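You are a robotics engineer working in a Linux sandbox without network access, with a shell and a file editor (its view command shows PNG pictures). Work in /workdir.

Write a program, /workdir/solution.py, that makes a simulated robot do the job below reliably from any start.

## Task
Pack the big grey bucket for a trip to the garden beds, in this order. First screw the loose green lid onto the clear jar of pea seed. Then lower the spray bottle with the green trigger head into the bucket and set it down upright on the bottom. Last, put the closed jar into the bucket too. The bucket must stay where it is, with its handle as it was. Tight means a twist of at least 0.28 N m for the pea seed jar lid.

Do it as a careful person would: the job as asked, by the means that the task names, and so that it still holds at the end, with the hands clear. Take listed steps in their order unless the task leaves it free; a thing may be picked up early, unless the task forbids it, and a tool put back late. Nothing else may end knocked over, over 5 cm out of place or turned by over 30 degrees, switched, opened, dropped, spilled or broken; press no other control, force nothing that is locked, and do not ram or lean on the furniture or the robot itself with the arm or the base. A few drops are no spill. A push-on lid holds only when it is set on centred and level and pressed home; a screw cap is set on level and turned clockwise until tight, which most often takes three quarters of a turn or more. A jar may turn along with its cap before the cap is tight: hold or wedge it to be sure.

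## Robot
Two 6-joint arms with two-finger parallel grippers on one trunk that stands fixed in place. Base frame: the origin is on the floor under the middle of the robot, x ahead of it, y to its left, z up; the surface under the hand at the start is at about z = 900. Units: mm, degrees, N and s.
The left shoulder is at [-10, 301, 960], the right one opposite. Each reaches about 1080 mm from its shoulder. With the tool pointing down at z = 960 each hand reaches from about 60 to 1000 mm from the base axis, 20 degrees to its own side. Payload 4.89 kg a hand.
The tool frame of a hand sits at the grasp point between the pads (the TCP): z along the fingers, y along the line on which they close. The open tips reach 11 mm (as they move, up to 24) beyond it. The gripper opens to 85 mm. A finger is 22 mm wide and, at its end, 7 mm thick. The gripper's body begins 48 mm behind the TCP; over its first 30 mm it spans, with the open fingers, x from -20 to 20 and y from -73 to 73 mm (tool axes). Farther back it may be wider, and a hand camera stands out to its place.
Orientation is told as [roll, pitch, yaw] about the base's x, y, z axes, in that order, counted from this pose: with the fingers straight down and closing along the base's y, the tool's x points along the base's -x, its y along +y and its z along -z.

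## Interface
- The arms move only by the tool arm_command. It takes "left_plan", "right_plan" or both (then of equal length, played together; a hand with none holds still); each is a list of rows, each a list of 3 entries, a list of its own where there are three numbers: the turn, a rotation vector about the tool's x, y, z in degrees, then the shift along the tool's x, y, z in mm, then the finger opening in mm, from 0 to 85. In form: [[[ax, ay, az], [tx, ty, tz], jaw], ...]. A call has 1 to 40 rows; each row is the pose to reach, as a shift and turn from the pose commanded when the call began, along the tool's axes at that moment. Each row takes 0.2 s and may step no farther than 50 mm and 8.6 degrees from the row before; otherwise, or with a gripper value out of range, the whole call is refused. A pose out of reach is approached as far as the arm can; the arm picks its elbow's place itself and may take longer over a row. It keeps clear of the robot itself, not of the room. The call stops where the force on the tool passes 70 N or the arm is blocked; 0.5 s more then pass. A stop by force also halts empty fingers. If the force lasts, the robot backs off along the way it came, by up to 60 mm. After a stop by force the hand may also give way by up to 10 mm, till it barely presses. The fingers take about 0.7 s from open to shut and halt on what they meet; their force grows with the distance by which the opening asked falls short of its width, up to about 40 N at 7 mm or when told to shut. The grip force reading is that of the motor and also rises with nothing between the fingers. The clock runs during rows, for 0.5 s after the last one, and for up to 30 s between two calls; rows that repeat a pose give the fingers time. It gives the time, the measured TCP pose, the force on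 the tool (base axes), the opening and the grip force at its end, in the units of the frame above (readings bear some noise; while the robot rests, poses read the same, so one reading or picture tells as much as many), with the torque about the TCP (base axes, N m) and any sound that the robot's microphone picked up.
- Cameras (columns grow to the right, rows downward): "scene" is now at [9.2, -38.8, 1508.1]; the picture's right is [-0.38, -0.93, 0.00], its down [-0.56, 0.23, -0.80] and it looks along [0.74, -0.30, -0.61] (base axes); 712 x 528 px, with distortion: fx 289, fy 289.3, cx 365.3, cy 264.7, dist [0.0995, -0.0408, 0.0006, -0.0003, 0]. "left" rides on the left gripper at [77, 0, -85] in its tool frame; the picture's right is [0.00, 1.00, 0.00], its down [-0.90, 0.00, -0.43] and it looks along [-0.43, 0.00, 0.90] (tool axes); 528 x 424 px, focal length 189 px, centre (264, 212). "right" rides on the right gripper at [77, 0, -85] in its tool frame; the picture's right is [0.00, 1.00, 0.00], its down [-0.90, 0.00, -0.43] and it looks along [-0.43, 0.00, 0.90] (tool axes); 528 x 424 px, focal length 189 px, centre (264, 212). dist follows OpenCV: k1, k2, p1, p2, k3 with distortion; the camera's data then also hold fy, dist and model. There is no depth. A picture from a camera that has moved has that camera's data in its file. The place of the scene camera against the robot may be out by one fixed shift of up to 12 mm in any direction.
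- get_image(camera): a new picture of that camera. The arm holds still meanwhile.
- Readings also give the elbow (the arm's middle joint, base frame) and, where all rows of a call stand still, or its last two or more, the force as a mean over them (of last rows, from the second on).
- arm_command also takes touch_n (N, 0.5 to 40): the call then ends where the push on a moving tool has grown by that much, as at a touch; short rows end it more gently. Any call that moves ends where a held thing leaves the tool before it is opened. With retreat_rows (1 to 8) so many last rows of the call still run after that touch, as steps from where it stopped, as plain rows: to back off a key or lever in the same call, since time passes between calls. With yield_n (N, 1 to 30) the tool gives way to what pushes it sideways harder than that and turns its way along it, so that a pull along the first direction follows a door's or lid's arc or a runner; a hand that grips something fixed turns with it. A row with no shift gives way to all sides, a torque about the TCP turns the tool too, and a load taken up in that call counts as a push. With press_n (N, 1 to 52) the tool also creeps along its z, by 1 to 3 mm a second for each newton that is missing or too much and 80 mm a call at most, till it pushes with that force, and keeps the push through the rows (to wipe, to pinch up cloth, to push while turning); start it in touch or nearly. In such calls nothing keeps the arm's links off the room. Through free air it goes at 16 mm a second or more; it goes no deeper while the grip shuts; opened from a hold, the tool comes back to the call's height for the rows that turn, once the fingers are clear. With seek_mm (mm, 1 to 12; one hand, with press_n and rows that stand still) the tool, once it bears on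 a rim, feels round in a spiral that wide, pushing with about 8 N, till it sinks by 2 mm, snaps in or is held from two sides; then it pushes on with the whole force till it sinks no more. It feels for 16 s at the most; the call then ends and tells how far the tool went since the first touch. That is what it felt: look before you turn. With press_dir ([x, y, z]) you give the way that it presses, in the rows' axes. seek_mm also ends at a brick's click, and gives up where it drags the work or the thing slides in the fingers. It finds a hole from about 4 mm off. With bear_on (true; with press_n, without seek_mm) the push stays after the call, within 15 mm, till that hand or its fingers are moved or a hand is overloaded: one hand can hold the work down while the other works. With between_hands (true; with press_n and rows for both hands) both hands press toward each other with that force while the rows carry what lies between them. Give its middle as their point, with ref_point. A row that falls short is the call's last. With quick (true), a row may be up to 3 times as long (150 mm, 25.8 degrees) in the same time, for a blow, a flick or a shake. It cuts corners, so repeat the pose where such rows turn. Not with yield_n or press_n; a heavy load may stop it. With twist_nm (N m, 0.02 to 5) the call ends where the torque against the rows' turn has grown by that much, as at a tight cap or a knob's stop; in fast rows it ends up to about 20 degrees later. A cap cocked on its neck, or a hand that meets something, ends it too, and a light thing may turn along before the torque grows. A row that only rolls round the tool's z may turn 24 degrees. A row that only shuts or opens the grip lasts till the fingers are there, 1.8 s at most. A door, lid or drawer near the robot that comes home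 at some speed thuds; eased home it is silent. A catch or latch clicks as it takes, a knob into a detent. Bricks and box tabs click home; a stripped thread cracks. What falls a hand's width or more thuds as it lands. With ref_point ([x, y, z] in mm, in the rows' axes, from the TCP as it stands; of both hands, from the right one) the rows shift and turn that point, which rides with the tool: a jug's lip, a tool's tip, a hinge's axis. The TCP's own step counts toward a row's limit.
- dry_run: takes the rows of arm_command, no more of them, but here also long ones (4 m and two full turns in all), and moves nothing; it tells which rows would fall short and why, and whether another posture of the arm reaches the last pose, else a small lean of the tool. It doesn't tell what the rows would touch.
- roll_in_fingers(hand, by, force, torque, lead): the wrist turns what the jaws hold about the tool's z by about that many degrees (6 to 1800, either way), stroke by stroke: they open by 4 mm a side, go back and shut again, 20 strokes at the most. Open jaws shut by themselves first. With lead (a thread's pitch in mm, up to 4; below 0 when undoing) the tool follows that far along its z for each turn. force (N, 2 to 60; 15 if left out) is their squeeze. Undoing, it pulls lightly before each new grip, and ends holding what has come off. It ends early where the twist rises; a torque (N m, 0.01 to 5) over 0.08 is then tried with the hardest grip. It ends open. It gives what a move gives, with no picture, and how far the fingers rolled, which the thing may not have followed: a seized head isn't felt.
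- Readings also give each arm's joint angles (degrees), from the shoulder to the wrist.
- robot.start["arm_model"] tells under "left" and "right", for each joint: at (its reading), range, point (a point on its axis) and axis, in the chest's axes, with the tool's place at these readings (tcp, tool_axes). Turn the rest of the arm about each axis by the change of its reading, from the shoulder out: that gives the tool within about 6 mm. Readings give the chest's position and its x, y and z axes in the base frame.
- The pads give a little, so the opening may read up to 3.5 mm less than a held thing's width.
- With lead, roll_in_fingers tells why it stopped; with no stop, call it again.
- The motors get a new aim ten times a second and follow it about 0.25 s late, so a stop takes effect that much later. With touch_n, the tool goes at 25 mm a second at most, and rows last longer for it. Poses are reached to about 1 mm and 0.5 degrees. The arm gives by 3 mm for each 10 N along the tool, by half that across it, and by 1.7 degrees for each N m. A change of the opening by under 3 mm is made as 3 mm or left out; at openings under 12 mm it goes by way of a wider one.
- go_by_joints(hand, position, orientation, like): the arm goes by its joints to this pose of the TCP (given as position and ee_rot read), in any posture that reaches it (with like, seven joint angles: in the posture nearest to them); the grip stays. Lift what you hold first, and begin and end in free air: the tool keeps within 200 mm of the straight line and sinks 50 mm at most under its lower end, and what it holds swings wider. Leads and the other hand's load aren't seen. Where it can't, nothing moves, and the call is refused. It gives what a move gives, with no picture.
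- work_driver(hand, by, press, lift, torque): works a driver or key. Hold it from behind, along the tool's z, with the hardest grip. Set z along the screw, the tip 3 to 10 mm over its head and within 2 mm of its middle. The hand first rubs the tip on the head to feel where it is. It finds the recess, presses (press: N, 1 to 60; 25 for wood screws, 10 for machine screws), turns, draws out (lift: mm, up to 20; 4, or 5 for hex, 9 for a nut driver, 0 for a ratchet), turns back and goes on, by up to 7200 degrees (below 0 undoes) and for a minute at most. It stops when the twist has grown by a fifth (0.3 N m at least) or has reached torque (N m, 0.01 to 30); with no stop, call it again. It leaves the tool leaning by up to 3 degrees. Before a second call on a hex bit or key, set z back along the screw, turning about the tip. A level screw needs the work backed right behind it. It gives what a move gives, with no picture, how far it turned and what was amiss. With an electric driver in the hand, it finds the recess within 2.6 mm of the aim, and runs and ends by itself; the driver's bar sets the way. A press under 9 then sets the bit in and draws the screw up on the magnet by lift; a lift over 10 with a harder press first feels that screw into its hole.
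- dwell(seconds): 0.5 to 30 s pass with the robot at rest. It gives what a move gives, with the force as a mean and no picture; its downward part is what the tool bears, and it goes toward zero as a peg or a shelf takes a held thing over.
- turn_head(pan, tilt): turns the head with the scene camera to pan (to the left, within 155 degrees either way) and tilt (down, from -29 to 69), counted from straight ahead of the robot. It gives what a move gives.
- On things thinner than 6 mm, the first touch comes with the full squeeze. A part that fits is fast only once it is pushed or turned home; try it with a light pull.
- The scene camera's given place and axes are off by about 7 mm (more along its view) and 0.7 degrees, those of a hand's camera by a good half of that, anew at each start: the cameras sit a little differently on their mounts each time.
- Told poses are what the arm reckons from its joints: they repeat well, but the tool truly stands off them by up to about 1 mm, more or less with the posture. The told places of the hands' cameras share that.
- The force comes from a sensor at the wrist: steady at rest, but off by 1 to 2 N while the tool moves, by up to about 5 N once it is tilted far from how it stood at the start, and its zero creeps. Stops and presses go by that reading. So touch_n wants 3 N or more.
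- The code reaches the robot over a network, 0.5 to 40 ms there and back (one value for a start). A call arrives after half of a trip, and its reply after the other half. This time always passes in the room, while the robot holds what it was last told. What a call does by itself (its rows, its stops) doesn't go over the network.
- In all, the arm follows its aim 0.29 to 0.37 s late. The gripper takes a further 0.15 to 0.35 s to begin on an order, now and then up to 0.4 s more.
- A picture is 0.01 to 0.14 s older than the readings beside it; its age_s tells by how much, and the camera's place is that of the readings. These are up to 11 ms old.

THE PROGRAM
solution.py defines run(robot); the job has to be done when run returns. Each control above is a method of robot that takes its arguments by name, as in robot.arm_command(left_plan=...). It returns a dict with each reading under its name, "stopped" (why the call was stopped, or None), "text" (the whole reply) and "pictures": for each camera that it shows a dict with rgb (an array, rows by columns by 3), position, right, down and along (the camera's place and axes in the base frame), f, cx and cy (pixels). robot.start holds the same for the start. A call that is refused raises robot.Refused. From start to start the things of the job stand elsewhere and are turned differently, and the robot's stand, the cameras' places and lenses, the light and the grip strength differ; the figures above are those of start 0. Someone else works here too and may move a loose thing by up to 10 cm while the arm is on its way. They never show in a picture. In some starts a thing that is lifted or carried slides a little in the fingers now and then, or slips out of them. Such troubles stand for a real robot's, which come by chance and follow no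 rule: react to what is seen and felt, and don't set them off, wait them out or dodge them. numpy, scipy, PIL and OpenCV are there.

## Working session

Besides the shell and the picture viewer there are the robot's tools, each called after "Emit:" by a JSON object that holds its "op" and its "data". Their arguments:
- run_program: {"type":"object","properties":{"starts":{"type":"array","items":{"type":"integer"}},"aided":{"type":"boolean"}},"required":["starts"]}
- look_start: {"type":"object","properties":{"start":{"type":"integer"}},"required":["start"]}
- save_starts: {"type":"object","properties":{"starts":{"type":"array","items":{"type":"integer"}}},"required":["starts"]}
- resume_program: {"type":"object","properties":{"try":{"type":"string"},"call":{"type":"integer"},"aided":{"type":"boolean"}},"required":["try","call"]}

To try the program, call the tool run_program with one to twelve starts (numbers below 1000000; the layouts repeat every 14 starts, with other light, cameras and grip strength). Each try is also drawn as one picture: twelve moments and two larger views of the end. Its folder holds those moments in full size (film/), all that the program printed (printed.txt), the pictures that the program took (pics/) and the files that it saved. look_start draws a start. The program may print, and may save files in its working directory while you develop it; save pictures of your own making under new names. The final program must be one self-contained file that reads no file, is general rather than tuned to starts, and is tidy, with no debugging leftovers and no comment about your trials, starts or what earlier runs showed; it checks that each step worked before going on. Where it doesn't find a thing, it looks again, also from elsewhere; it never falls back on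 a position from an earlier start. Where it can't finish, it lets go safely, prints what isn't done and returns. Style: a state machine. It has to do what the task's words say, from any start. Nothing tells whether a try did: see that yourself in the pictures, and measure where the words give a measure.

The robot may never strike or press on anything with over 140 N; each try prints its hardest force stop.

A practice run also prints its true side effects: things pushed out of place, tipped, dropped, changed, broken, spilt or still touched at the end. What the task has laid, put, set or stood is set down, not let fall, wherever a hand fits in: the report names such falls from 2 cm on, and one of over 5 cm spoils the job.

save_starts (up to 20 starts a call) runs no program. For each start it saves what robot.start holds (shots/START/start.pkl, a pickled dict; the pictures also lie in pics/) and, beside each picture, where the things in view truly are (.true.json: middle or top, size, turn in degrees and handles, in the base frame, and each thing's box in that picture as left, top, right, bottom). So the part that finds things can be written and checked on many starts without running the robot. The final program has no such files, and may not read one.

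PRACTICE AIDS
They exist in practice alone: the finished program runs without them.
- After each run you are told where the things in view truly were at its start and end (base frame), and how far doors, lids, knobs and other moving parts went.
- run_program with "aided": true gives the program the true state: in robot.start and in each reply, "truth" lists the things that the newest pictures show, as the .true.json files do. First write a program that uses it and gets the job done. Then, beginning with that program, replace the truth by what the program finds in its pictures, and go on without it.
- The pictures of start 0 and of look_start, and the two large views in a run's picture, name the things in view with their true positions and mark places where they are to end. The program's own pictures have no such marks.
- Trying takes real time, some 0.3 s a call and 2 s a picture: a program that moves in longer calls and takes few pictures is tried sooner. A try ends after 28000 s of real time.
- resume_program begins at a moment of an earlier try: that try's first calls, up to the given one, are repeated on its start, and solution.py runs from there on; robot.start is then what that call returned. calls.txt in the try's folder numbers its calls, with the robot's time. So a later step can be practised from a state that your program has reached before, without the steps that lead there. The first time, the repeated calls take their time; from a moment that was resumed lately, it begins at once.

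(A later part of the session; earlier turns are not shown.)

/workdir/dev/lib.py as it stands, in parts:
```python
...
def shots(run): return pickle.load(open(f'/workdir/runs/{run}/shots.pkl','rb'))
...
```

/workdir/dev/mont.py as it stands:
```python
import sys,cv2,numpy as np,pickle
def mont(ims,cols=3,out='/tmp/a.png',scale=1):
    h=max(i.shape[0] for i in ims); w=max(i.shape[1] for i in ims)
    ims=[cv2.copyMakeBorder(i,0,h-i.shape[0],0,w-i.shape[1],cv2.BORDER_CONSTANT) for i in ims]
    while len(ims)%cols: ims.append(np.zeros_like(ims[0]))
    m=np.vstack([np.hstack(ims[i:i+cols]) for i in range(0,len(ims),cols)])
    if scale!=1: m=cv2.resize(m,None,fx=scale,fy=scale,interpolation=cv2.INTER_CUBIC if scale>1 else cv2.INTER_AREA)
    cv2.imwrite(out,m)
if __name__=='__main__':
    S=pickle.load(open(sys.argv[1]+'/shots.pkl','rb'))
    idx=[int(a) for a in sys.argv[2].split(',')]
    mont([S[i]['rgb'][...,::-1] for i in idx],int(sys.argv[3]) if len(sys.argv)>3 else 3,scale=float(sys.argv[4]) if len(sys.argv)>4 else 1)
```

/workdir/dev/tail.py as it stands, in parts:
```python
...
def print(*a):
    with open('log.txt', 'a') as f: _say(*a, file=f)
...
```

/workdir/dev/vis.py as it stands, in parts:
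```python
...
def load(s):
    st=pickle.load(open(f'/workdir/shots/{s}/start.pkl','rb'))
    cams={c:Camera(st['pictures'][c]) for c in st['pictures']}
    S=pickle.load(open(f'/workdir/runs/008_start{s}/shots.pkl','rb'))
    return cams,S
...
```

```bash
cd /workdir && sed -n '/== take_lid/,$p' runs/015_start15/log.txt | cut -c1-215 | head -75; echo; head -24 runs/015_start23/log.txt | cut -c1-200; echo;  sed -n '/== pack_bottle/,$p' runs/015_start25/log.txt | cut -c1-215 | head -14
```

```text
== take_lid #27 t=61.7
   [11] lid [600.1 180.1   0. ] sup 0.92 err [0.1 0.1 0. ]
   [12] lid [599.5 180.3   0. ] sup 0.90 err [-0.5  0.3  0. ]
   grip 57.70 [-0.6 -0.3  1.6] [ 0.  -0.1  0. ]
   [13] in hand lid gap 57.7 F 25.7 [-0.6  0.5 -0.3] believed [599.8 180.8 924.8   0.1   0.1  -0. ] seen [599.4 181.3 923.9   0.1   0.1  -0. ] sup 0.93 true [600. 181. 925. -90.   0.]
== hold_jar #38 t=83.2
   hold 30 35.00
   [14] jar [413.9 -42.7   0. ] sup 0.99 err [0.9 0.3 0. ]
== seat_lid #46 t=101.4
   [15] in hand lid gap 57.7 F 26.1 [-0.5  0.5 -0.1] believed [ 599.   181.3 1003.5    0.1    0.1   -0. ] seen [ 599.1  181.4 1003.8    0.1    0.1   -0. ] sup 0.93 true [ 600.  181. 1005.  -90.    0.]
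   #48 arm_command ['heard: thud', 'stopped in row 7 (left hand): the held thing left the tool; the commanded pose is now the measured o']
seat_lid: the left arm was stopped: stopped in row 7 (left hand): the held thing left the tool; the commanded pose is now the measured one
== recover #48 t=103.6
== survey #61 t=134.2
   [16] bottle [ 573.7 -327.3 -104.4] sup 1.00 err [ 4.5 -8.  -1.4]
   [16] jar [420.9 -50.8   0. ] sup 0.78 err [ 7.9 -7.8  0. ]
   [16] lid [593.3 138.8   0. ] sup 1.00 err [10.3 -5.2  0. ]
== measure #63 t=135.2
   [17] bucket [831.8  71.6   0. ] sup 0.84 err [-2.2 -3.4  0. ]
   [18] bottle [ 568.5 -318.8 -102.3] sup 0.99 err [-0.7  0.5  0.7]
== take_lid #68 t=146.2
   [19] lid [582.2 144.8   0. ] sup 1.00 err [-0.8  0.8  0. ]
   [20] lid [581.8 144.6   0. ] sup 0.98 err [-1.2  0.6  0. ]
   grip 56.40 [-0.9  0.7  0.2] [-0.1 -0.1  0. ]
   [21] in hand lid gap 56.4 F 25.8 [-0.7  0.  -0.1] believed [581.7 144.2 925.   -0.2   0.   -0.2] seen [582.6 145.  924.   -0.2  -0.6  -0.2] sup 0.91 true [583. 145. 925. -27.   0.]
== hold_jar #78 t=163.9
   hold 30 35.00
   [22] jar [413.8 -43.    0. ] sup 0.98 err [ 0.8 -0.   0. ]
== seat_lid #86 t=182.3
   [23] in hand lid gap 56.4 F 26.1 [-0.2  0.3  0. ] believed [ 582.1  144.9 1003.6   -0.2   -0.6   -0.2] seen [ 582.3  144.6 1003.8   -0.2   -0.6   -0.2] sup 0.86 true [ 582.  144. 1005.  -27.    0.]
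   [24] in hand lid gap 56.4 F 25.6 [-0.6  0.6  0.2] believed [ 414.1  -43.3 1049.1   -0.    -0.1  125.8] seen [ 413.6  -42.4 1048.7    0.1   -0.1  125.8] sup 0.88 true [ 414.  -43. 1050.   99.    1.]
   [24] jar [412.8 -42.8   0. ] sup 0.62 err [-0.2  1.2  0. ]
   [25] in hand lid gap 56.4 F 25.5 [-0.1  0.1  0.7] believed [ 413.3  -43.1 1017.2    0.1   -0.1  125.8] seen [ 413.6  -43.9 1017.6    0.5    0.2  125.8] sup 0.77 true [ 414.  -43. 1018.   99.    1.]
   #93 arm_command ['stopped in row 8 (left hand): the force on the tool changed by as much as was asked; the commanded p']
   seat stopped in row 8 (left hand): the force on the tool changed  [ 413.   -43.1 1001.2   -0.     0.4  125.8] [-0.3  0.   0.4]
   #94 arm_command ['the left tool went since the first touch: [0.1, -1.3, -0.2]']
   seek [412.9 -44.4 993.2   0.3  -0.  126.8] [-2.1  3.9 10.9]
== screw_lid #94 t=211.6
   twist 0.00 0.08 993.19 0.00 0.35
   twist 89.60 -0.06 992.49 -0.70 0.20
   twist 179.70 -0.06 991.39 -1.80 0.22
   #97 arm_command ['stopped in row 18 (left hand): the torque grew by the amount asked; the commanded pose is now the me']
   twist 263.70 0.43 990.49 -2.70 0.72
== leave_jar #99 t=227.9
== measure #112 t=259.9
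   [26] bucket [830.3  71.2   0. ] sup 0.78 err [-3.7 -3.8  0. ]
   [27] bottle [ 568.6 -318.9 -102.2] sup 0.98 err [-0.7  0.3  0.8]
== pack_bottle #116 t=267.7
   [28] bottle [ 568.5 -318.7 -102.1] sup 0.97 err [-0.8  0.5  0.9]
   plan 11.67 [ 765.4   23.5 1193.     1.8   -2.9   31.9] [  0.    0.  205.    0.  -38.6   0. ]
   [29] bottle [ 568.8 -318.  -102.6] sup 0.68 err [-0.4  1.2  0.4]
   grip 23.90 [-1.3  0.7  0.4] [-0.1 -0.2  0.1]
   [30] in hand bottle gap 23.9 F 25.7 [-1.9  1.2 -4.4] believed [ 567.3 -316.8  924.9    0.3    0.3 -102.5] seen [ 567.6 -315.3  924.1    0.3    0.3 -102.5] sup 0.51 true [ 568.2 -319.3  925.  -103.     0. ]
   [31] in hand bottle gap 23.9 F 24.8 [-1.7  1.2 -4.3] believed [ 491.  -330.5 1050.3    0.3    0.3 -102.5] seen [ 491.2 -330.1 1050.3    0.3    0.3 -102.5] sup 0.60 true [ 492.2 -334.3 1051.  -103.     0. ]
   [32] in hand bottle gap 23.9 F 25.3 [ 1.4 -0.2 -4.7] believed [ 658.9  -42.5 1193.3    2.1   -2.6   32.1] seen [ 658.3  -42.3 1195.9    2.1   -2.6   32.1] sup 0.56 true [ 656.5  -44.3 1191.    32.     3. ]
   [33] in hand bottle gap 23.9 F 25.2 [ 1.3 -0.3 -4.5] believed [ 765.5   23.9 1192.9    2.    -3.    32.2] seen [ 765.5   24.3 1192.8    2.    -3.    32.2] sup 0.52 true [ 762.5   21.7 1188.    32.     4. ]
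   [34] in hand bottle gap 23.6 F 25.2 [ 1.4  0.1 -4. ] believed [876.8  73.9 934.3  -0.1   0.2  31.9] seen [877.   73.7 931.3  -0.1   0.2  31.9] sup 0.57 true [880.4  75.8 932.   31.    1. ]
   #137 arm_command ['stopped in row 18 (right hand): the force on the tool changed by as much as was asked; the commanded']
   touch stopped in row 18 (right hand): the force on the tool change [876.3  74.6 903.4  -0.1   0.2  31.8] -4.00 [ 0.8 -0.1 -1.4]
pack_bottle: the right arm has no clear way to go
== recover #141 t=335.9
== survey #144 t=342.6
   [35] jar [418.6 -51.7   0. ] sup 0.93 err [ 5.6 -7.7  0. ]
== measure #146 t=343.6
   [36] bucket [830.7  71.2   0. ] sup 0.77 err [-3.3 -3.8  0. ]
measure: the right arm has no clear way to go
== recover #148 t=348.2
== survey #151 t=355.3
   [37] jar [418.7 -51.7   0. ] sup 0.92 err [ 5.7 -7.7  0. ]
== measure #153 t=356.3
   [38] bucket [830.7  71.2   0. ] sup 0.77 err [-3.3 -3.8  0. ]
measure: the right arm has no clear way to go
== recover #155 t=360.8
== survey #158 t=368.0
   [39] jar [418.4 -51.6   0. ] sup 0.93 err [ 5.4 -7.6  0. ]

== survey #0 t=0.0
   [0] bucket [778.  -81.8   0. ] sup 0.90 err [4.  6.2 0. ]
   [0] bottle [ 878.9 -520.1  -58.3] sup 0.97 err [18.2  5.4 -0.3]
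   [0] jar [ 538.8 -113.     0. ] sup 1.00 err [16.8  5.   0. ]
   [0] lid [566.5 235.5   0. ] sup 0.98 
== measure #4 t=6.2
   [1] jar [ 522.9 -121.3    0. ] sup 1.00 err [ 0.9 -3.3  0. ]
   [2] jar [ 523.6 -117.4    0. ] sup 1.00 err [1.6 0.6 0. ]
   [3] jar [ 523.3 -120.1    0. ] sup 1.00 err [ 1.3 -2.1  0. ]
   [4] jar [ 520.3 -119.     0. ] sup 0.91 err [-1.7 -1.   0. ]
   [5] bucket [771.1 -90.7   0. ] sup 0.78 err [-2.9 -2.7  0. ]
   [6] bottle [ 860.7 -524.9  -58.3] sup 0.80 err [-0.   0.6 -0.3]
   [7] jar [ 522.9 -131.2    0. ] sup 1.00 err [  0.9 -13.2   0. ]
   [8] jar [ 534.4 -116.7    0. ] sup 1.00 err [12.4  1.3  0. ]
   [9] jar [ 522.8 -130.3    0. ] sup 0.96 err [  0.8 -12.3   0. ]
   [10] jar [ 512.3 -116.4    0. ] sup 1.00 err [-9.7  1.6  0. ]
   [11] jar [ 522.9 -131.1    0. ] sup 1.00 err [  0.9 -13.1   0. ]
   [12] jar [ 534.1 -116.8    0. ] sup 1.00 err [12.1  1.2  0. ]
   [13] jar [ 523.  -130.5    0. ] sup 0.99 err [  1.  -12.5   0. ]
   [14] jar [ 511.9 -116.5    0. ] sup 1.00 err [-10.1   1.5   0. ]
measure: the jar does not keep its place
== recover #42 t=101.0
== survey #47 t=113.1
   [15] bottle [ 879.1 -520.1  -58.2] sup 1.00 err [18.4  5.4 -0.2]

== pack_bottle #88 t=198.5
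   [21] bottle [ 769.2 -439.2   79. ] sup 0.97 err [0.1 0.6 0. ]
   plan 13.99 [ 605.1  -89.4 1191.     0.    -0.    28.2] [  0.    0.  205.    0.  -17.3   0. ]
   [22] bottle [ 769.1 -438.5 -100.7] sup 0.60 err [   0.     1.3 -179.7]
pack_bottle: the bottle is not where it was
== pack_bottle #93 t=212.3
   [23] bottle [ 769.1 -439.1   79. ] sup 0.98 err [-0.   0.7  0. ]
   plan 13.99 [ 605.1  -89.4 1191.     0.    -0.    28.2] [  0.    0.  205.    0.  -17.3   0. ]
   [24] bottle [ 768.9 -438.4 -100.6] sup 0.59 err [  -0.2    1.5 -179.6]
pack_bottle: the bottle is not where it was
== pack_bottle #98 t=230.2
   [25] bottle [ 769.1 -439.1   79.1] sup 0.96 err [-0.   0.8  0.1]
   plan 13.99 [ 605.1  -89.4 1191.     0.    -0.    28.2] [  0.    0.  205.    0.  -17.3   0. ]
   [26] bottle [ 768.9 -437.1 -101.7] sup 0.68 err [ -0.2   2.7 179.3]
```

```bash
cd /workdir && sed -n '/== take_lid/,$p' runs/015_start24/log.txt | cut -c1-215 | head -100; echo; sed -n '/== take_lid/,$p' runs/015_start17/log.txt | cut -c1-215 | head -28
```

```text
== take_lid #28 t=62.3
   [11] lid [551.3 281.2   0. ] sup 0.92 err [1.3 1.2 0. ]
   [12] lid [550.9 281.2   0. ] sup 0.87 err [0.9 1.2 0. ]
   grip 57.50 [ 0.5 -0.3  0.4] [0.1 0.1 0. ]
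   [13] in hand lid gap 57.5 F 37.7 [ 0.3  0.  -0.4] believed [551.3 281.  924.9   0.1  -0.1   0. ] seen [550.9 282.1 924.3   0.1   0.5   0. ] sup 0.86 true [550. 281. 925. -90.   0.]
   #40 arm_command ['stopped in row 6 (left hand): the held thing left the tool; the commanded pose is now the measured o']
take_lid: the left arm was stopped: stopped in row 6 (left hand): the held thing left the tool; the commanded pose is now the measured one
== recover #40 t=84.3
== survey #46 t=95.3
   [14] bottle [ 512.9 -357.    36.2] sup 1.00 err [ 7.2 -7.4  2.2]
   [14] jar [450.2  -9.8   0. ] sup 1.00 err [-1.8  1.2  0. ]
   [14] lid [548.  271.5   0. ] sup 0.96 err [-3.   3.5  0. ]
== measure #48 t=96.3
   [15] bucket [739.7  53.4   0. ] sup 0.71 err [ 0.7 -2.6  0. ]
   [16] bottle [ 505.6 -349.9   34.3] sup 0.65 err [-0.1 -0.4  0.3]
== take_lid #53 t=106.7
   [17] lid [552.1 269.    0. ] sup 0.92 err [1.1 1.  0. ]
   [18] lid [551.7 269.2   0. ] sup 0.84 err [0.7 1.2 0. ]
   grip 56.70 [-0.2 -0.1  2.6] [ 0. -0.  0.]
   [19] in hand lid gap 56.7 F 37.1 [ 0.3 -0.1 -0.9] believed [551.8 268.8 924.6   0.1  -0.2   0.3] seen [551.6 269.9 924.    0.1   0.7   0.3] sup 0.84 true [551. 269. 924. -80.   0.]
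== hold_jar #63 t=122.2
   hold 30 35.00
   [20] jar [451.1 -11.6   0. ] sup 0.77 err [-0.9 -0.6  0. ]
== seat_lid #69 t=137.0
   [21] in hand lid gap 56.7 F 37.6 [-0.2 -0.5  0.3] believed [ 551.8  269.6 1003.8    0.2    1.     0.3] seen [ 551.4  269.8 1003.8    0.2    1.6    0.3] sup 0.83 true [ 551.  268. 1004.  -80.    1.]
   [22] in hand lid gap 56.4 F 35.1 [-0.2  0.  -0.2] believed [ 451.4  -11.3 1049.2   -0.    -0.   130.1] seen [ 452.6   -9.5 1059.9    0.8    0.7  130.1] sup 0.72 true [ 453.  -11. 1060.   52.    1.]
   [22] jar [452.6  -9.2   0. ] sup 0.69 err [0.6 1.8 0. ]
   [23] in hand lid gap 56.4 F 34.7 [ 0.  -0.2  0.2] believed [ 452.6   -9.2 1016.3    0.2   -0.2  130.1] seen [ 453.    -9.7 1020.8   -0.3   -0.6  130.1] sup 0.70 true [ 452.  -11. 1021.   52.    0.]
   #78 arm_command ['stopped in row 12 (left hand): the force on the tool changed by as much as was asked; the commanded ']
   seat stopped in row 12 (left hand): the force on the tool changed [452.7  -9.5 994.5  -0.1   0.2 130.1] [ 0.7 -0.3  0.3]
== screw_lid #78 t=152.9
   twist 0.00 0.02 994.49 0.00 0.15
   #79 arm_command ['stopped in row 14 (left hand): the torque grew by the amount asked; the commanded pose is now the me']
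   twist 58.40 0.34 993.90 -0.60 0.51
   #80 arm_command ['stopped in row 2 (left hand): the torque grew by the amount asked; the commanded pose is now the mea']
   twist 59.80 0.47 993.80 -0.70 0.64
screw_lid: the lid's thread did not take
== recover #82 t=163.4
   [24] in hand lid gap 56.4 F 34.8 [-0.5 -0.3  0.4] believed [551.4 268.9 960.   -0.2  -0.4  -0.1] seen [551.3 270.6 959.6  -0.2   0.7  -0.1] sup 0.72 true [550. 269. 960. -78.   0.]
   [25] in hand lid gap 56.4 F 35.3 [ 0.4 -0.3  0.5] believed [552.  269.4 931.    0.2   0.2  -0.1] seen [552.  269.5 931.    0.2   0.3  -0.1] sup 0.71 true [551. 268. 931. -78.   1.]
   #89 arm_command ['stopped in row 12 (left hand): the force on the tool changed by as much as was asked; the commanded ']
   touch stopped in row 12 (left hand): the force on the tool changed [551.9 269.4 911.1   0.2   0.3  -0.1] 0.50 [0.5 0.1 0.9]
== survey #100 t=203.6
   [26] bottle [ 512.9 -357.    36.1] sup 1.00 err [ 7.2 -7.4  2.1]
   [26] jar [449.9  -9.9   0. ] sup 1.00 err [-2.1  1.1  0. ]
   [26] lid [548.5 271.9   0. ] sup 0.96 err [-2.5  3.9  0. ]
== measure #102 t=204.6
   [27] bucket [739.3  53.5   0. ] sup 0.70 err [ 0.3 -2.5  0. ]
   [28] bottle [ 505.7 -350.2   34.3] sup 0.67 err [ 0.  -0.6  0.3]
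== take_lid #107 t=215.1
   [29] lid [552.2 269.6   0. ] sup 0.93 err [1.2 1.6 0. ]
   [30] lid [552.  269.4   0. ] sup 0.85 err [1.  1.4 0. ]
   grip 56.70 [-0.1  0.   0.2] [0. 0. 0.]
   [31] in hand lid gap 56.7 F 37.2 [-0.1 -0.1 -0.1] believed [552.5 269.8 924.3   0.2   0.    0.3] seen [552.5 270.5 924.1   0.2   0.1   0.3] sup 0.84 true [551. 269. 925. -79.   0.]
== hold_jar #117 t=230.5
   hold 30 35.00
   [32] jar [450.6 -11.3   0. ] sup 0.76 err [-1.4 -0.3  0. ]
== seat_lid #123 t=245.3
   [33] in hand lid gap 56.7 F 37.6 [-0.4 -0.4 -0.5] believed [ 552.3  270.5 1004.3    0.2    0.1    0.3] seen [ 552.2  270.6 1004.1    0.2    0.5    0.3] sup 0.86 true [ 551.  269. 1005.  -79.    0.]
   [34] in hand lid gap 56.7 F 37.4 [-0.3  0.1 -0.1] believed [ 450.5  -11.3 1049.3    0.2   -0.1  130.1] seen [ 452.    -9.8 1049.4    0.4    0.1  130.1] sup 0.88 true [ 451.  -11. 1049.   51.    1.]
   [34] jar [452.2  -8.2   0. ] sup 0.62 err [1.2 1.8 0. ]
   [35] in hand lid gap 56.7 F 37.0 [ 0.3 -0.3  0.3] believed [ 452.4   -7.4 1017.1   -0.    -0.3  130.2] seen [ 452.5   -7.8 1016.8    1.4    0.9  130.2] sup 0.77 true [ 452.   -9. 1017.   51.    0.]
   #132 arm_command ['stopped in row 11 (left hand): the force on the tool changed by as much as was asked; the commanded ']
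   seat stopped in row 11 (left hand): the force on the tool changed [452.4  -8.9 993.8   0.2   0.3 130.3] [-0.3 -0.4 -0.3]
== screw_lid #132 t=261.0
   twist 0.00 -0.01 993.79 0.00 0.14
   twist 89.48 -0.05 992.70 -1.10 0.09
   twist 179.79 -0.04 991.80 -2.00 0.10
   #135 arm_command ['stopped in row 18 (left hand): the torque grew by the amount asked; the commanded pose is now the me']
   twist 263.59 0.35 990.89 -2.90 0.54
   #136 arm_command ['stopped in row 3 (left hand): the torque grew by the amount asked; the commanded pose is now the mea']
   twist 265.69 0.51 990.89 -2.90 0.77
== leave_jar #138 t=278.3
== measure #149 t=305.3
   [36] bucket [739.1  53.5   0. ] sup 0.74 err [ 0.1 -2.5  0. ]
   [37] bottle [ 505.7 -349.6   34.3] sup 0.89 err [-0.1 -0.   0.3]
== pack_bottle #153 t=312.3
   [38] bottle [ 505.7 -349.1   34.5] sup 0.99 err [0.  0.5 0.5]
   plan 13.76 [ 676.5   10.6 1191.     0.    -0.1   40.9] [   0.     0.   205.     0.   -32.9 -180. ]
   [39] bottle [ 506.3 -349.8   34.4] sup 0.98 err [ 0.6 -0.2  0.4]
   grip 23.50 [-0.6 -1.6  2.3] [0.1 0.1 0. ]
   [40] in hand bottle gap 23.5 F 37.8 [-0.3 -0.8 -3.4] believed [ 505.3 -350.1  924.4   -0.2    0.1   34.7] seen [ 505.4 -349.8  924.5   -0.2    0.1   34.7] sup 0.78 true [ 505.8 -349.7  924.    35.     0. ]
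   [41] in hand bottle gap 23.5 F 38.0 [-0.3 -1.  -3.1] believed [ 438.6 -361.3 1270.4   -0.2    0.1   34.7] seen [ 438.5 -361.  1264.4   -0.2    0.1   34.7] sup 0.76 true [ 437.8 -360.7 1263.    35.     0. ]
   replan 13.76 [ 671.3   13.9 1191.     0.    -0.    46.4]
   [42] in hand bottle gap 24.0 F 37.7 [-0.7 -0.9 -2.8] believed [ 672.9   13.5 1191.7    0.1   -0.2   46.1] seen [ 671.9   12.1 1181.8    0.1   -0.2   46.1] sup 0.61 true [ 675.1   15.8 1181.    46.     4. ]
   replan 13.83 [ 661.    13.2 1191.     0.    -0.    43.3]
   [43] in hand bottle gap 24.0 F 38.1 [-0.3 -0.5 -3.1] believed [ 660.3   13.2 1191.7    0.     0.1   43.7] seen [ 660.3   13.2 1191.6    0.     0.1   43.7] sup 0.61 true [ 663.8   16.1 1191.    44.     4. ]
   [44] in hand bottle gap 24.0 F 38.5 [-0.4 -0.9 -2.4] believed [782.2  42.4 933.7   0.3  -0.3  43.1] seen [782.1  42.7 933.5   0.3  -0.3  43.1] sup 0.71 true [785.7  46.2 933.   43.    4. ]
   #174 arm_command ['stopped in row 20 (right hand): the force on the tool changed by as much as was asked; the commanded']
   touch stopped in row 20 (right hand): the force on the tool change [781.   39.8 904.3  -0.3  -0.1  43.6] -2.40 [-0.3 -0.6 -0.4]
   [45] bottle [790.4  48.5  44.4] sup 0.86 err [-0.4 -0.5  0.4]
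== pack_jar #181 t=389.8
   plan right 18.19 [ 690.6   21.3 1200.3    8.9  -12.7  220.7]
   [46] jar [452.5 -10.1   0. ] sup 0.86 err [-0.5 -0.1  0. ]
   [47] jar [452.2 -10.3  46.2] sup 0.93 err [-0.8 -0.3  0. ]
   grip 56.70 [ 0.1 -0.5  1. ] [ 0.1 -0.   0. ]
   [48] in hand jar gap 56.7 F 37.7 [ 0.  -0.4 -1.7] believed [452.5 -10.7 925.    0.1  -0.2  46.1] seen [451.3 -10.9 926.    0.1  -0.2  46.1] sup 0.89 true [452. -10. 925. 100.   0.]
   [49] in hand jar gap 56.7 F 37.5 [-0.2 -0.1 -1.2] believed [ 393.2  -72.1 1269.8   -0.1    0.1   46.1] seen [ 393.1  -72.2 1269.5   -0.1    0.1   46.1] sup 0.84 true [ 394.  -72. 1268.  100.    0.]
   [50] in hand jar gap 56.7 F 37.7 [-0.6 -0.7 -0.6] believed [ 596.7  -45.8 1270.6    8.9  -12.9 -139.4] seen [ 596.5  -44.2 1270.6    8.9  -12.9 -139.4] sup 0.84 true [ 583.  -54. 1257.  -85.   16.]
   [51] in hand jar gap 56.7 F 37.9 [-0.4 -0.7 -0.3] believed [ 690.4   21.6 1199.6    9.   -12.4 -139.4] seen [ 690.5   21.  1199.3    9.   -12.4 -139.4] sup 0.83 true [ 678.   12. 1186.  -85.   16.]

== take_lid #36 t=80.6
   [11] lid [599.1 179.8   0. ] sup 0.90 err [-0.9 -0.2  0. ]
   [12] lid [599.2 179.7   0. ] sup 0.89 err [-0.8 -0.3  0. ]
   grip 57.60 [-0.4 -1.5  1.4] [ 0.2 -0.1  0. ]
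   [13] in hand lid gap 57.6 F 42.2 [-0.1 -0.7  0. ] believed [599.1 179.3 925.6   0.   -0.1   0. ] seen [599.2 179.4 925.1   0.    0.2  -0. ] sup 0.93 true [600. 180. 925. -90.   0.]
== hold_jar #48 t=103.5
   hold 30 35.00
   [14] jar [ 528.8 -153.9    0. ] sup 0.91 err [-1.2  0.1  0. ]
== seat_lid #54 t=117.8
   [15] in hand lid gap 56.9 F 37.8 [-0.4 -1.3  0.8] believed [ 599.1  180.4 1004.3    0.     0.2   -0. ] seen [ 598.7  180.3 1006.6    0.     1.2   -0. ] sup 0.81 true [ 600.  181. 1007.  -79.    0.]
   #57 arm_command ['heard: thud', 'stopped in row 11 (left hand): the held thing left the tool; the commanded pose is now the measured ']
seat_lid: the left arm was stopped: stopped in row 11 (left hand): the held thing left the tool; the commanded pose is now the measured one
== recover #57 t=122.8
== survey #68 t=148.4
   [16] bottle [ 702.4 -336.4  104. ] sup 0.82 err [16.  -7.7 -0. ]
   [16] jar [ 535.7 -155.1    0. ] sup 0.96 err [ 5.7 -1.1  0. ]
   [16] lid [518.2 139.6   0. ] sup 0.97 err [1.2 1.6 0. ]
== measure #70 t=149.4
   [17] bucket [764.4 -80.5   0. ] sup 0.81 err [-3.6 -1.5  0. ]
   [18] bottle [ 685.9 -329.2  104.2] sup 0.91 err [-0.6 -0.5  0.2]
== take_lid #76 t=160.9
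   [19] lid [516.3 137.5   0. ] sup 0.89 err [-0.7 -0.5  0. ]
   [20] lid [516.8 137.8   0. ] sup 0.78 err [-0.2 -0.2  0. ]
   grip 57.20 [-0.4 -0.7  0.9] [ 0.1 -0.1  0. ]
   [21] in hand lid gap 57.2 F 41.4 [-0.6 -0.6 -0.2] believed [516.9 137.7 925.2  -0.   -0.1  -0.1] seen [515.8 137.7 924.9   0.    1.5  -0.1] sup 0.83 true [517. 138. 925. -54.   0.]
== hold_jar #86 t=178.2
   hold 30 35.00
   [22] jar [ 528.8 -153.7    0. ] sup 0.88 err [-1.2  0.3  0. ]
```

```bash
cd /workdir && for s in 20 21 27; do echo "--- $s"; grep -B4 -A4 "not where it was" runs/015_start$s/log.txt | cut -c1-150; done; grep -B3 -A3 "steps farther" runs/015_start14/log.txt | cut -c1-200; sed -n 58,72p runs/015_start14/calls.txt; python3 - <<'E'
import pickle,glob,numpy as np
for r in sorted(glob.glob('/workdir/runs/01[145]*/shots.pkl')):
    S=pickle.load(open(r,'rb')); last={}; out=[]
    for i,p in enumerate(S):
        for k,t in p['truth'].items():
            c=np.array(t['centre'])
            if k in last and abs(t['foot_top_z'][0]-900)<1.5 and abs(last[k][1]-900)<1.5 and np.linalg.norm(c-last[k][0])>4: out.append((i,p['state'],k,(c-last[k][0]).tolist()))
            last[k]=(c,t['foot_top_z'][0])
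    print(r.split('/')[-2],out)
E
```

```text
--- 20
== pack_bottle #76 t=167.1
   [20] bottle [ 508.8 -269.7 -130.5] sup 0.99 err [ 0.4  0.7 -0.5]
   plan 13.69 [ 689.7  -26.1 1191.4    0.3   -0.6  -15.3] [   0.     0.   205.     0.   -38.7 -180. ]
   [21] bottle [ 502.6 -278.2   49.7] sup 0.99 err [ -5.8  -7.8 179.7]
pack_bottle: the bottle is not where it was
== pack_bottle #81 t=183.9
   [22] bottle [ 509.  -269.8 -130.5] sup 0.99 err [ 0.5  0.5 -0.5]
   plan 13.69 [ 689.7  -26.1 1191.4    0.3   -0.6  -15.3] [   0.     0.   205.     0.   -38.7 -180. ]
   [23] bottle [ 509.9 -269.9 -130.5] sup 1.00 err [ 1.4  0.4 -0.5]
--- 21
== pack_bottle #85 t=194.0
   [20] bottle [ 745.3 -466.9  157.9] sup 0.97 err [-0.9  0.   0.9]
   plan 12.33 [ 703.  -122.8 1196.     3.6   -7.5   37.1] [   0.     0.   205.     0.   -13.5 -180. ]
   [21] bottle [ 736.2 -462.1  -22. ] sup 1.00 err [ -10.     4.8 -179. ]
pack_bottle: the bottle is not where it was
== pack_bottle #90 t=209.6
   [22] bottle [ 745.6 -467.   158. ] sup 0.96 err [-0.6 -0.1  1. ]
   plan 12.17 [ 707.4 -112.1 1196.2    3.7   -7.8   29.2] [   0.     0.   205.     0.   -13.4 -180. ]
   [23] bottle [ 745.2 -465.8  157.8] sup 1.00 err [-1.   1.1  0.8]
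--- 27
== pack_bottle #75 t=183.3
   [20] bottle [ 597.9 -403.2   51. ] sup 0.99 err [0.2 0.5 0. ]
   plan 13.79 [ 710.8    1.3 1191.     0.    -0.    44.6] [   0.     0.   205.     0.   -35.7 -180. ]
   [21] bottle [ 604.5 -394.7 -128.8] sup 1.00 err [   6.8    9.1 -179.8]
pack_bottle: the bottle is not where it was
== pack_bottle #80 t=199.9
   [22] bottle [ 597.5 -403.1   51.1] sup 0.99 err [-0.2  0.6  0.1]
   plan 13.79 [ 710.8    1.3 1191.     0.    -0.    44.6] [   0.     0.   205.     0.   -35.7 -180. ]
   [23] bottle [ 598.  -402.9   51.2] sup 1.00 err [0.3 0.9 0.2]
   #71 arm_command ['stopped in row 2 (left hand): the torque grew by the amount asked; the commanded pose is now the mea']
   twist 304.20 0.46 991.62 -4.90 0.81
== leave_jar #73 t=142.0
leave_jar: row 1 steps farther than a row can; nothing moved
== recover #79 t=157.7
== survey #86 t=171.0
   [18] bottle [ 850.2 -471.5  140.8] sup 0.65 err [5.  5.5 4.8]
58 126.5 s arm_command
59 127.4 s arm_command
60 128.4 s arm_command
61 129.3 s arm_command
62 130.2 s arm_command
63 131.1 s arm_command
64 132.1 s arm_command
65 133.0 s arm_command
66 133.9 s arm_command
67 134.8 s arm_command
68 135.7 s arm_command
69 136.7 s arm_command
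70 137.6 s arm_command
71 138.5 s arm_command
72 140.2 s arm_command
011_start0 []
011_start1 []
011_start2 []
011_start5 []
011_start7 []
011_start8 []
014_start1 []
014_start2 []
014_start4 []
015_start14 [(18, 'survey', 'jar', [3.0, -9.0, -1.0])]
015_start15 []
015_start17 []
015_start19 []
015_start20 []
015_start21 []
015_start22 []
015_start23 []
015_start24 []
015_start25 []
015_start26 []
015_start27 []
```

```bash
cd /workdir && sed -n '/== hold_jar/,/== measure/p' runs/015_start14/log.txt | grep -v arm_command | cut -c1-215; for s in 19 20 21 22 25 26 27; do echo "-- $s"; grep -E "twist|seat |seek|hold " runs/015_start$s/log.txt | cut -c1-130; done
```

```text
== hold_jar #39 t=83.7
   hold 40 35.00
   [14] jar [422.4  -6.6   0. ] sup 0.68 err [1.4 2.4 0. ]
== seat_lid #45 t=98.5
   [15] in hand lid gap 57.6 F 38.7 [-0.3  0.2 -0.2] believed [ 599.9  179.9 1004.8   -0.1    0.7   -0.3] seen [ 600.2  180.2 1004.5   -0.1    0.6   -0.3] sup 0.88 true [ 600.  180. 1005.  -90.    0.]
   [16] in hand lid gap 57.6 F 39.1 [ 0.   0.3 -0.2] believed [ 423.3   -7.2 1049.5   -0.1   -0.   129.1] seen [ 425.    -7.5 1049.6    1.3    1.1  129.1] sup 0.83 true [ 424.   -7. 1049.   39.    0.]
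   [16] jar [421.4  -8.2   0. ] sup 0.63 err [0.4 0.8 0. ]
   [17] in hand lid gap 57.6 F 38.6 [0.4 0.3 0.1] believed [ 421.7   -8.1 1016.6    0.2    0.3  129. ] seen [ 422.    -8.8 1017.2   -0.6   -0.3  129. ] sup 0.79 true [ 421.   -8. 1016.   39.    1.]
   seat stopped in row 10 (left hand): the force on the tool changed [421.4  -8.8 996.5   0.    0.  129. ] [-0.9 -0.3  0. ]
== screw_lid #52 t=110.3
   twist 0.00 0.03 996.50 0.00 0.37
   twist 89.80 -0.05 994.31 -2.20 0.21
   twist 179.70 -0.05 993.11 -3.40 0.22
   twist 269.20 -0.28 992.12 -4.40 0.07
   twist 286.70 0.00 991.92 -4.60 0.29
   twist 287.80 -0.12 991.92 -4.60 0.17
   twist 288.90 0.09 992.12 -4.40 0.38
   twist 290.20 -0.15 992.12 -4.40 0.22
   twist 291.00 -0.04 992.02 -4.50 0.26
   twist 292.20 -0.07 992.02 -4.50 0.20
   twist 293.00 -0.05 991.92 -4.60 0.28
   twist 294.00 0.01 991.82 -4.70 0.27
   twist 295.20 -0.06 991.82 -4.70 0.22
   twist 296.30 -0.05 991.82 -4.70 0.23
   twist 298.00 0.33 991.82 -4.70 0.59
   twist 298.80 -0.20 991.82 -4.70 0.03
   twist 300.00 0.10 991.82 -4.70 0.37
   twist 301.00 -0.05 991.82 -4.70 0.22
   twist 302.10 -0.04 991.82 -4.70 0.22
   twist 304.20 0.46 991.62 -4.90 0.81
== leave_jar #73 t=142.0
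leave_jar: row 1 steps farther than a row can; nothing moved
== recover #79 t=157.7
== survey #86 t=171.0
   [18] bottle [ 850.2 -471.5  140.8] sup 0.65 err [5.  5.5 4.8]
   [18] jar [416.2  -6.6   0. ] sup 0.84 err [-7.8 11.4  0. ]
== measure #88 t=172.1
-- 19
   hold 30 35.00
   seat stopped in row 7 (left hand): the force on the tool changed  [ 556.6  128.1 1002.7    0.3    0.    92.9] [-0.1  0.4  0.6]
   seek [556.3 126.  994.2  -0.   -0.3  92.8] [2.  0.7 6.7]
   twist 0.00 0.00 994.16 0.00 0.77
   twist 90.01 -0.03 993.56 -0.60 0.63
   twist 179.71 -0.04 992.16 -2.00 0.62
   twist 261.41 0.43 991.66 -2.50 1.10
-- 20
   hold 30 35.00
   seat stopped in row 11 (left hand): the force on the tool changed [488.7  47.8 995.7  -0.    0.1 137.6] [-0.3  0.   0.6]
   twist 0.00 -0.01 995.74 0.00 0.14
   twist 90.00 -0.06 994.55 -1.20 0.11
   twist 179.79 -0.05 993.45 -2.30 0.05
   twist 261.49 0.37 992.85 -2.90 0.48
   twist 263.50 0.52 992.85 -2.90 0.65
-- 21
   hold 30 35.00
   seat stopped in row 7 (left hand): the force on the tool changed  [ 541.5  -65.9 1002.7   -0.     0.1  130.8] [0.  0.1 1.6]
   seek [542.3 -67.2 994.9   0.4   0.2 130.8] [-0.1  0.1  1.3]
   twist 0.00 0.01 994.89 0.00 -0.02
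   twist 89.90 -0.08 993.70 -1.20 -0.13
   twist 179.70 -0.05 992.81 -2.10 -0.06
   twist 262.79 0.22 992.02 -2.90 0.13
   twist 264.19 0.50 992.39 -2.50 0.45
-- 22
   hold 30 26.97
   seat stopped in row 10 (left hand): the force on the tool changed [388.8 -62.4 995.4  -0.1   0.2 122.6] [ 0.7 -0.2 -3.1]
   twist 0.00 0.03 995.40 0.00 -0.26
   twist 89.40 -0.05 993.80 -1.60 -0.30
   twist 179.60 -0.02 992.91 -2.50 -0.23
   twist 264.50 0.36 992.32 -3.10 0.13
   twist 266.50 0.46 992.21 -3.20 0.19
-- 25
   hold 20 32.16
   seat stopped in row 12 (left hand): the force on the tool changed [435.1 -75.4 994.8   0.   -0.2 124.1] [ 0.4 -0.1  2.1]
   twist 0.00 -0.00 994.78 0.00 0.23
   twist 89.70 -0.06 993.98 -0.80 0.20
   twist 179.70 -0.05 992.68 -2.10 0.15
   twist 262.10 0.32 991.98 -2.80 0.55
   twist 263.30 0.50 991.68 -3.10 0.73
-- 26
   hold 30 35.00
   seat stopped in row 12 (left hand): the force on the tool changed [549.4 -89.4 994.    0.1   0.1 129.6] [-0.3  0.1  1.8]
   twist 0.00 -0.03 994.01 0.00 -0.39
   twist 89.80 -0.05 993.22 -0.80 -0.43
   twist 179.70 -0.05 992.23 -1.80 -0.45
   twist 261.70 0.32 991.53 -2.50 -0.04
   twist 263.20 0.52 992.29 -1.70 0.16
-- 27
   hold 30 35.00
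   seat stopped in row 8 (left hand): the force on the tool changed  [ 483.4   17.3 1002.8    0.1   -0.2  134.6] [ 0.5  0.  -0.1]
   seek [481.4  18.7 994.9  -0.3  -0.3 134.1] [ 4.6 -4.9  9.4]
   twist 0.00 0.07 994.91 0.00 0.24
   twist 89.70 -0.04 993.81 -1.10 0.17
   twist 179.70 -0.06 992.91 -2.00 0.18
   twist 260.70 0.36 991.91 -3.00 0.58
   twist 263.10 0.50 991.81 -3.10 0.71
```

View /workdir/runs/015_start14/film.png

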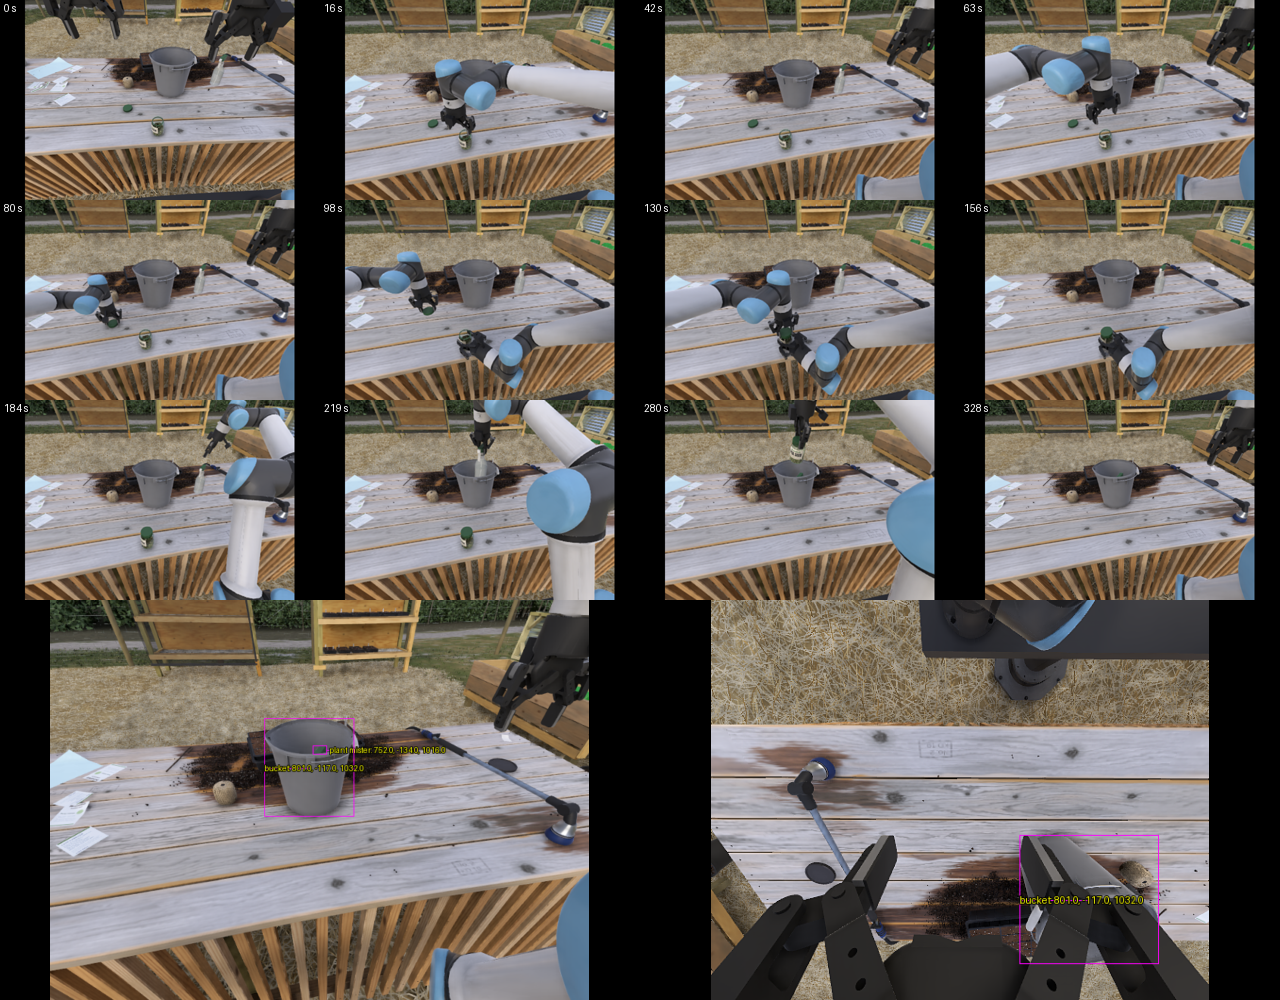

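```bash
cd /workdir && cat > /tmp/d.py <<'E'
exec(open('/workdir/dev/lib.py').read())
for s in (14,19,20,21,22,25,26,27):
    S=shots(f'015_start{s}')
    k=[i for i,p in enumerate(S) if p['state']=='seat_lid'][-1]
    print(s,S[k]['readings']['right_ee_rot'],S[k]['readings']['right_joint angles'],S[k]['readings']['right_wrist_torque'],S[k]['readings']['right_wrist_force'])
    y=[(i,p['truth']['lid']['yaw'],p['truth']['jar']['yaw'],p['truth']['lid']['foot_top_z']) for i,p in enumerate(S) if i>=k and {'lid','jar'}<=p['truth'].keys()][:2]
    print('   ',y,'rel turn',(y[0][1]-y[0][2]-y[1][1]+y[1][2])%360 if len(y)>1 else None)
E
python3 /tmp/d.py; ls runs/015_start14 runs/015_start14/film | head -40
```

```text
14 [-6.6, 89.0, -146.5] [30.1, 7.5, 0.0, 136.7, 53.1, -80.0, -0.1] [0.01, 0.01, 0.29] [0.6, -2.6, -0.2]
    [(17, 39.0, -154.0, [1016.0, 1032.0]), (27, 101.0, -168.0, [991.0, 1007.0])] rel turn 284.0
19 [-12.9, 88.7, -162.6] [40.5, 29.7, 0.0, 102.7, 41.1, -100.2, 0.5] [0.03, 0.14, 0.65] [1.9, -3.3, 0.8]
    [(17, 6.0, -75.0, [1017.0, 1033.0]), (18, 109.0, -76.0, [992.0, 1007.0])] rel turn 256.0
20 [23.9, 88.9, -126.1] [39.0, 18.7, 0.0, 121.1, 48.8, -99.1, -0.3] [-0.32, 0.4, 0.1] [2.0, 0.5, 3.4]
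    [(17, 47.0, 7.0, [1015.0, 1031.0]), (18, 143.0, 6.0, [992.0, 1007.0])] rel turn 263.0
21 [-11.6, 89.1, -161.7] [18.9, 12.8, 0.0, 130.0, 51.8, -79.0, 0.0] [-0.16, 0.17, -0.06] [4.5, 3.4, 1.5]
    [(17, 41.0, 49.0, [1017.0, 1032.0]), (18, 135.0, 47.0, [992.0, 1007.0])] rel turn 264.0
22 [14.5, 89.1, -135.6] [33.3, 1.3, 0.0, 143.9, 54.3, -93.4, -0.2] [-0.05, 0.0, -0.24] [0.3, 0.3, 0.1]
    [(17, 33.0, 115.0, [1017.0, 1032.0]), (28, 125.0, 114.0, [992.0, 1007.0])] rel turn 267.0
25 [3.8, 89.0, -156.6] [34.8, 6.0, 0.0, 138.6, 53.5, -105.3, 0.2] [0.23, -0.45, 0.16] [1.8, -0.6, -4.5]
    [(18, 34.0, 3.0, [1015.0, 1032.0]), (19, 129.0, 2.0, [992.0, 1007.0])] rel turn 264.0
26 [26.7, 88.9, -123.2] [14.1, 11.8, 0.0, 131.2, 51.9, -74.0, -0.8] [0.21, -0.37, -0.38] [-2.1, 0.7, -3.6]
    [(17, 39.0, -134.0, [1018.0, 1034.0]), (18, 135.0, -135.0, [992.0, 1007.0])] rel turn 263.0
27 [-1.3, 88.8, -151.4] [35.3, 15.5, 0.0, 125.6, 49.9, -95.5, 0.1] [-0.24, 0.29, 0.18] [-2.7, -3.9, 2.9]
    [(17, 52.0, 112.0, [1015.0, 1032.0]), (18, 149.0, 111.0, [992.0, 1007.0])] rel turn 262.0
runs/015_start14:
calls.txt
film
film.png
log.txt
pics
printed.txt
shots.pkl
solution.py

runs/015_start14/film:
00_0s.png
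01_16s.png
02_42s.png
03_63s.png
04_80s.png
05_98s.png
06_130s.png
07_156s.png
08_184s.png
09_219s.png
10_280s.png
11_328s.png
```

```bash
cd /workdir && sed -n 73,82p runs/015_start14/calls.txt; cat > solution.py <<'E'
def run(robot):
    s = robot.start
    print({k: s[k] for k in s if k.startswith('right_')})
    print(robot.dwell(seconds=0.5)['text'])
E
```

```text
73 142.0 s arm_command
74 143.6 s arm_command
75 145.9 s arm_command
76 147.2 s arm_command
77 153.4 s arm_command
78 155.9 s arm_command
79 157.7 s arm_command
80 159.0 s arm_command
81 160.0 s arm_command
82 162.2 s arm_command
```

Emit:
{"op": "resume_program", "data": {"try": "015_start14", "call": 79, "aided": true}}

```text
start 14: the program ran to its end; ended at 159 s after 1 calls; force stops 0; side effects: none; picture: runs/016_start14/film.png
truly, at the start (base frame, mm): pea seed jar middle [421.0, -9.0, 951.0], turned -154.0 degrees; plant mister middle [838.0, -470.0, 1012.0], turned -44.0 degrees; bucket middle [801.0, -117.0, 1032.0], turned -8.0 degrees
truly, at the end (base frame, mm): pea seed jar middle [424.0, -18.0, 951.0], turned -168.0 degrees; plant mister middle [838.0, -470.0, 1012.0], turned -44.0 degrees; bucket middle [801.0, -117.0, 1032.0], turned -8.0 degrees; pea seed jar lid middle [424.0, -18.0, 999.0], turned 101.0 degrees
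truly, parts that move: bucket handle turns from 93 (shut) to -93 (open) degrees: 93 at the start, 93 to 93 on the way, 93 at the end; plant mister trigger turns from 0 (shut) to 20 (open) degrees: -0 at the start, -0 to -0 on the way, -0 at the end
{'right_position': [426.8, -16.5, 959.3], 'right_ee_rot': [-19.1, 88.9, -171.7], 'right_wrist_force': [0.9, -2.5, 0.1], 'right_mean force': [0.98, -2.65, 0.09], 'right_wrist_torque': [-0.05, 0.06, 0.32], 'right_finger_gap': 85.1, 'right_finger_force': 0.0, 'right_joint angles': [38.5, 9.5, 0.0, 134.2, 52.6, -101.0, 0.5], 'right_elbow': [110.2, -371.1, 1378.9]}
time_s: 158.8
left_position: [400.9, 420.3, 1329.6]
left_ee_rot: [-0.2, 0.3, -0.3]
left_wrist_force: [0.2, -0.6, 0.2]
left_mean force: [-0.12, -0.5, 0.12]
left_wrist_torque: [0.06, 0.03, -0.01]
left_finger_gap: 85.1
left_finger_force: 0.0
left_joint angles: [-23.2, -16.4, 0.0, 75.0, 58.3, 89.9, -23.6]
left_elbow: [-47.0, 366.0, 1368.2]
right_position: [426.8, -16.5, 959.3]
right_ee_rot: [-19.2, 88.9, -171.7]
right_wrist_force: [0.9, -2.8, 0.1]
right_mean force: [1.0, -2.61, 0.17]
right_wrist_torque: [-0.04, 0.05, 0.36]
right_finger_gap: 85.1
right_finger_force: 0.1
right_joint angles: [38.5, 9.5, 0.0, 134.2, 52.6, -101.0, 0.5]
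right_elbow: [110.2, -371.1, 1378.9]
chest position: [0.0, 0.1, 960.2]
chest axes: [[1.0, 0.0, 0.0], [0.0, 1.0, 0.0], [0.0, 0.0, 1.0]]
head pan, tilt: [-10.0, 38.1]
```

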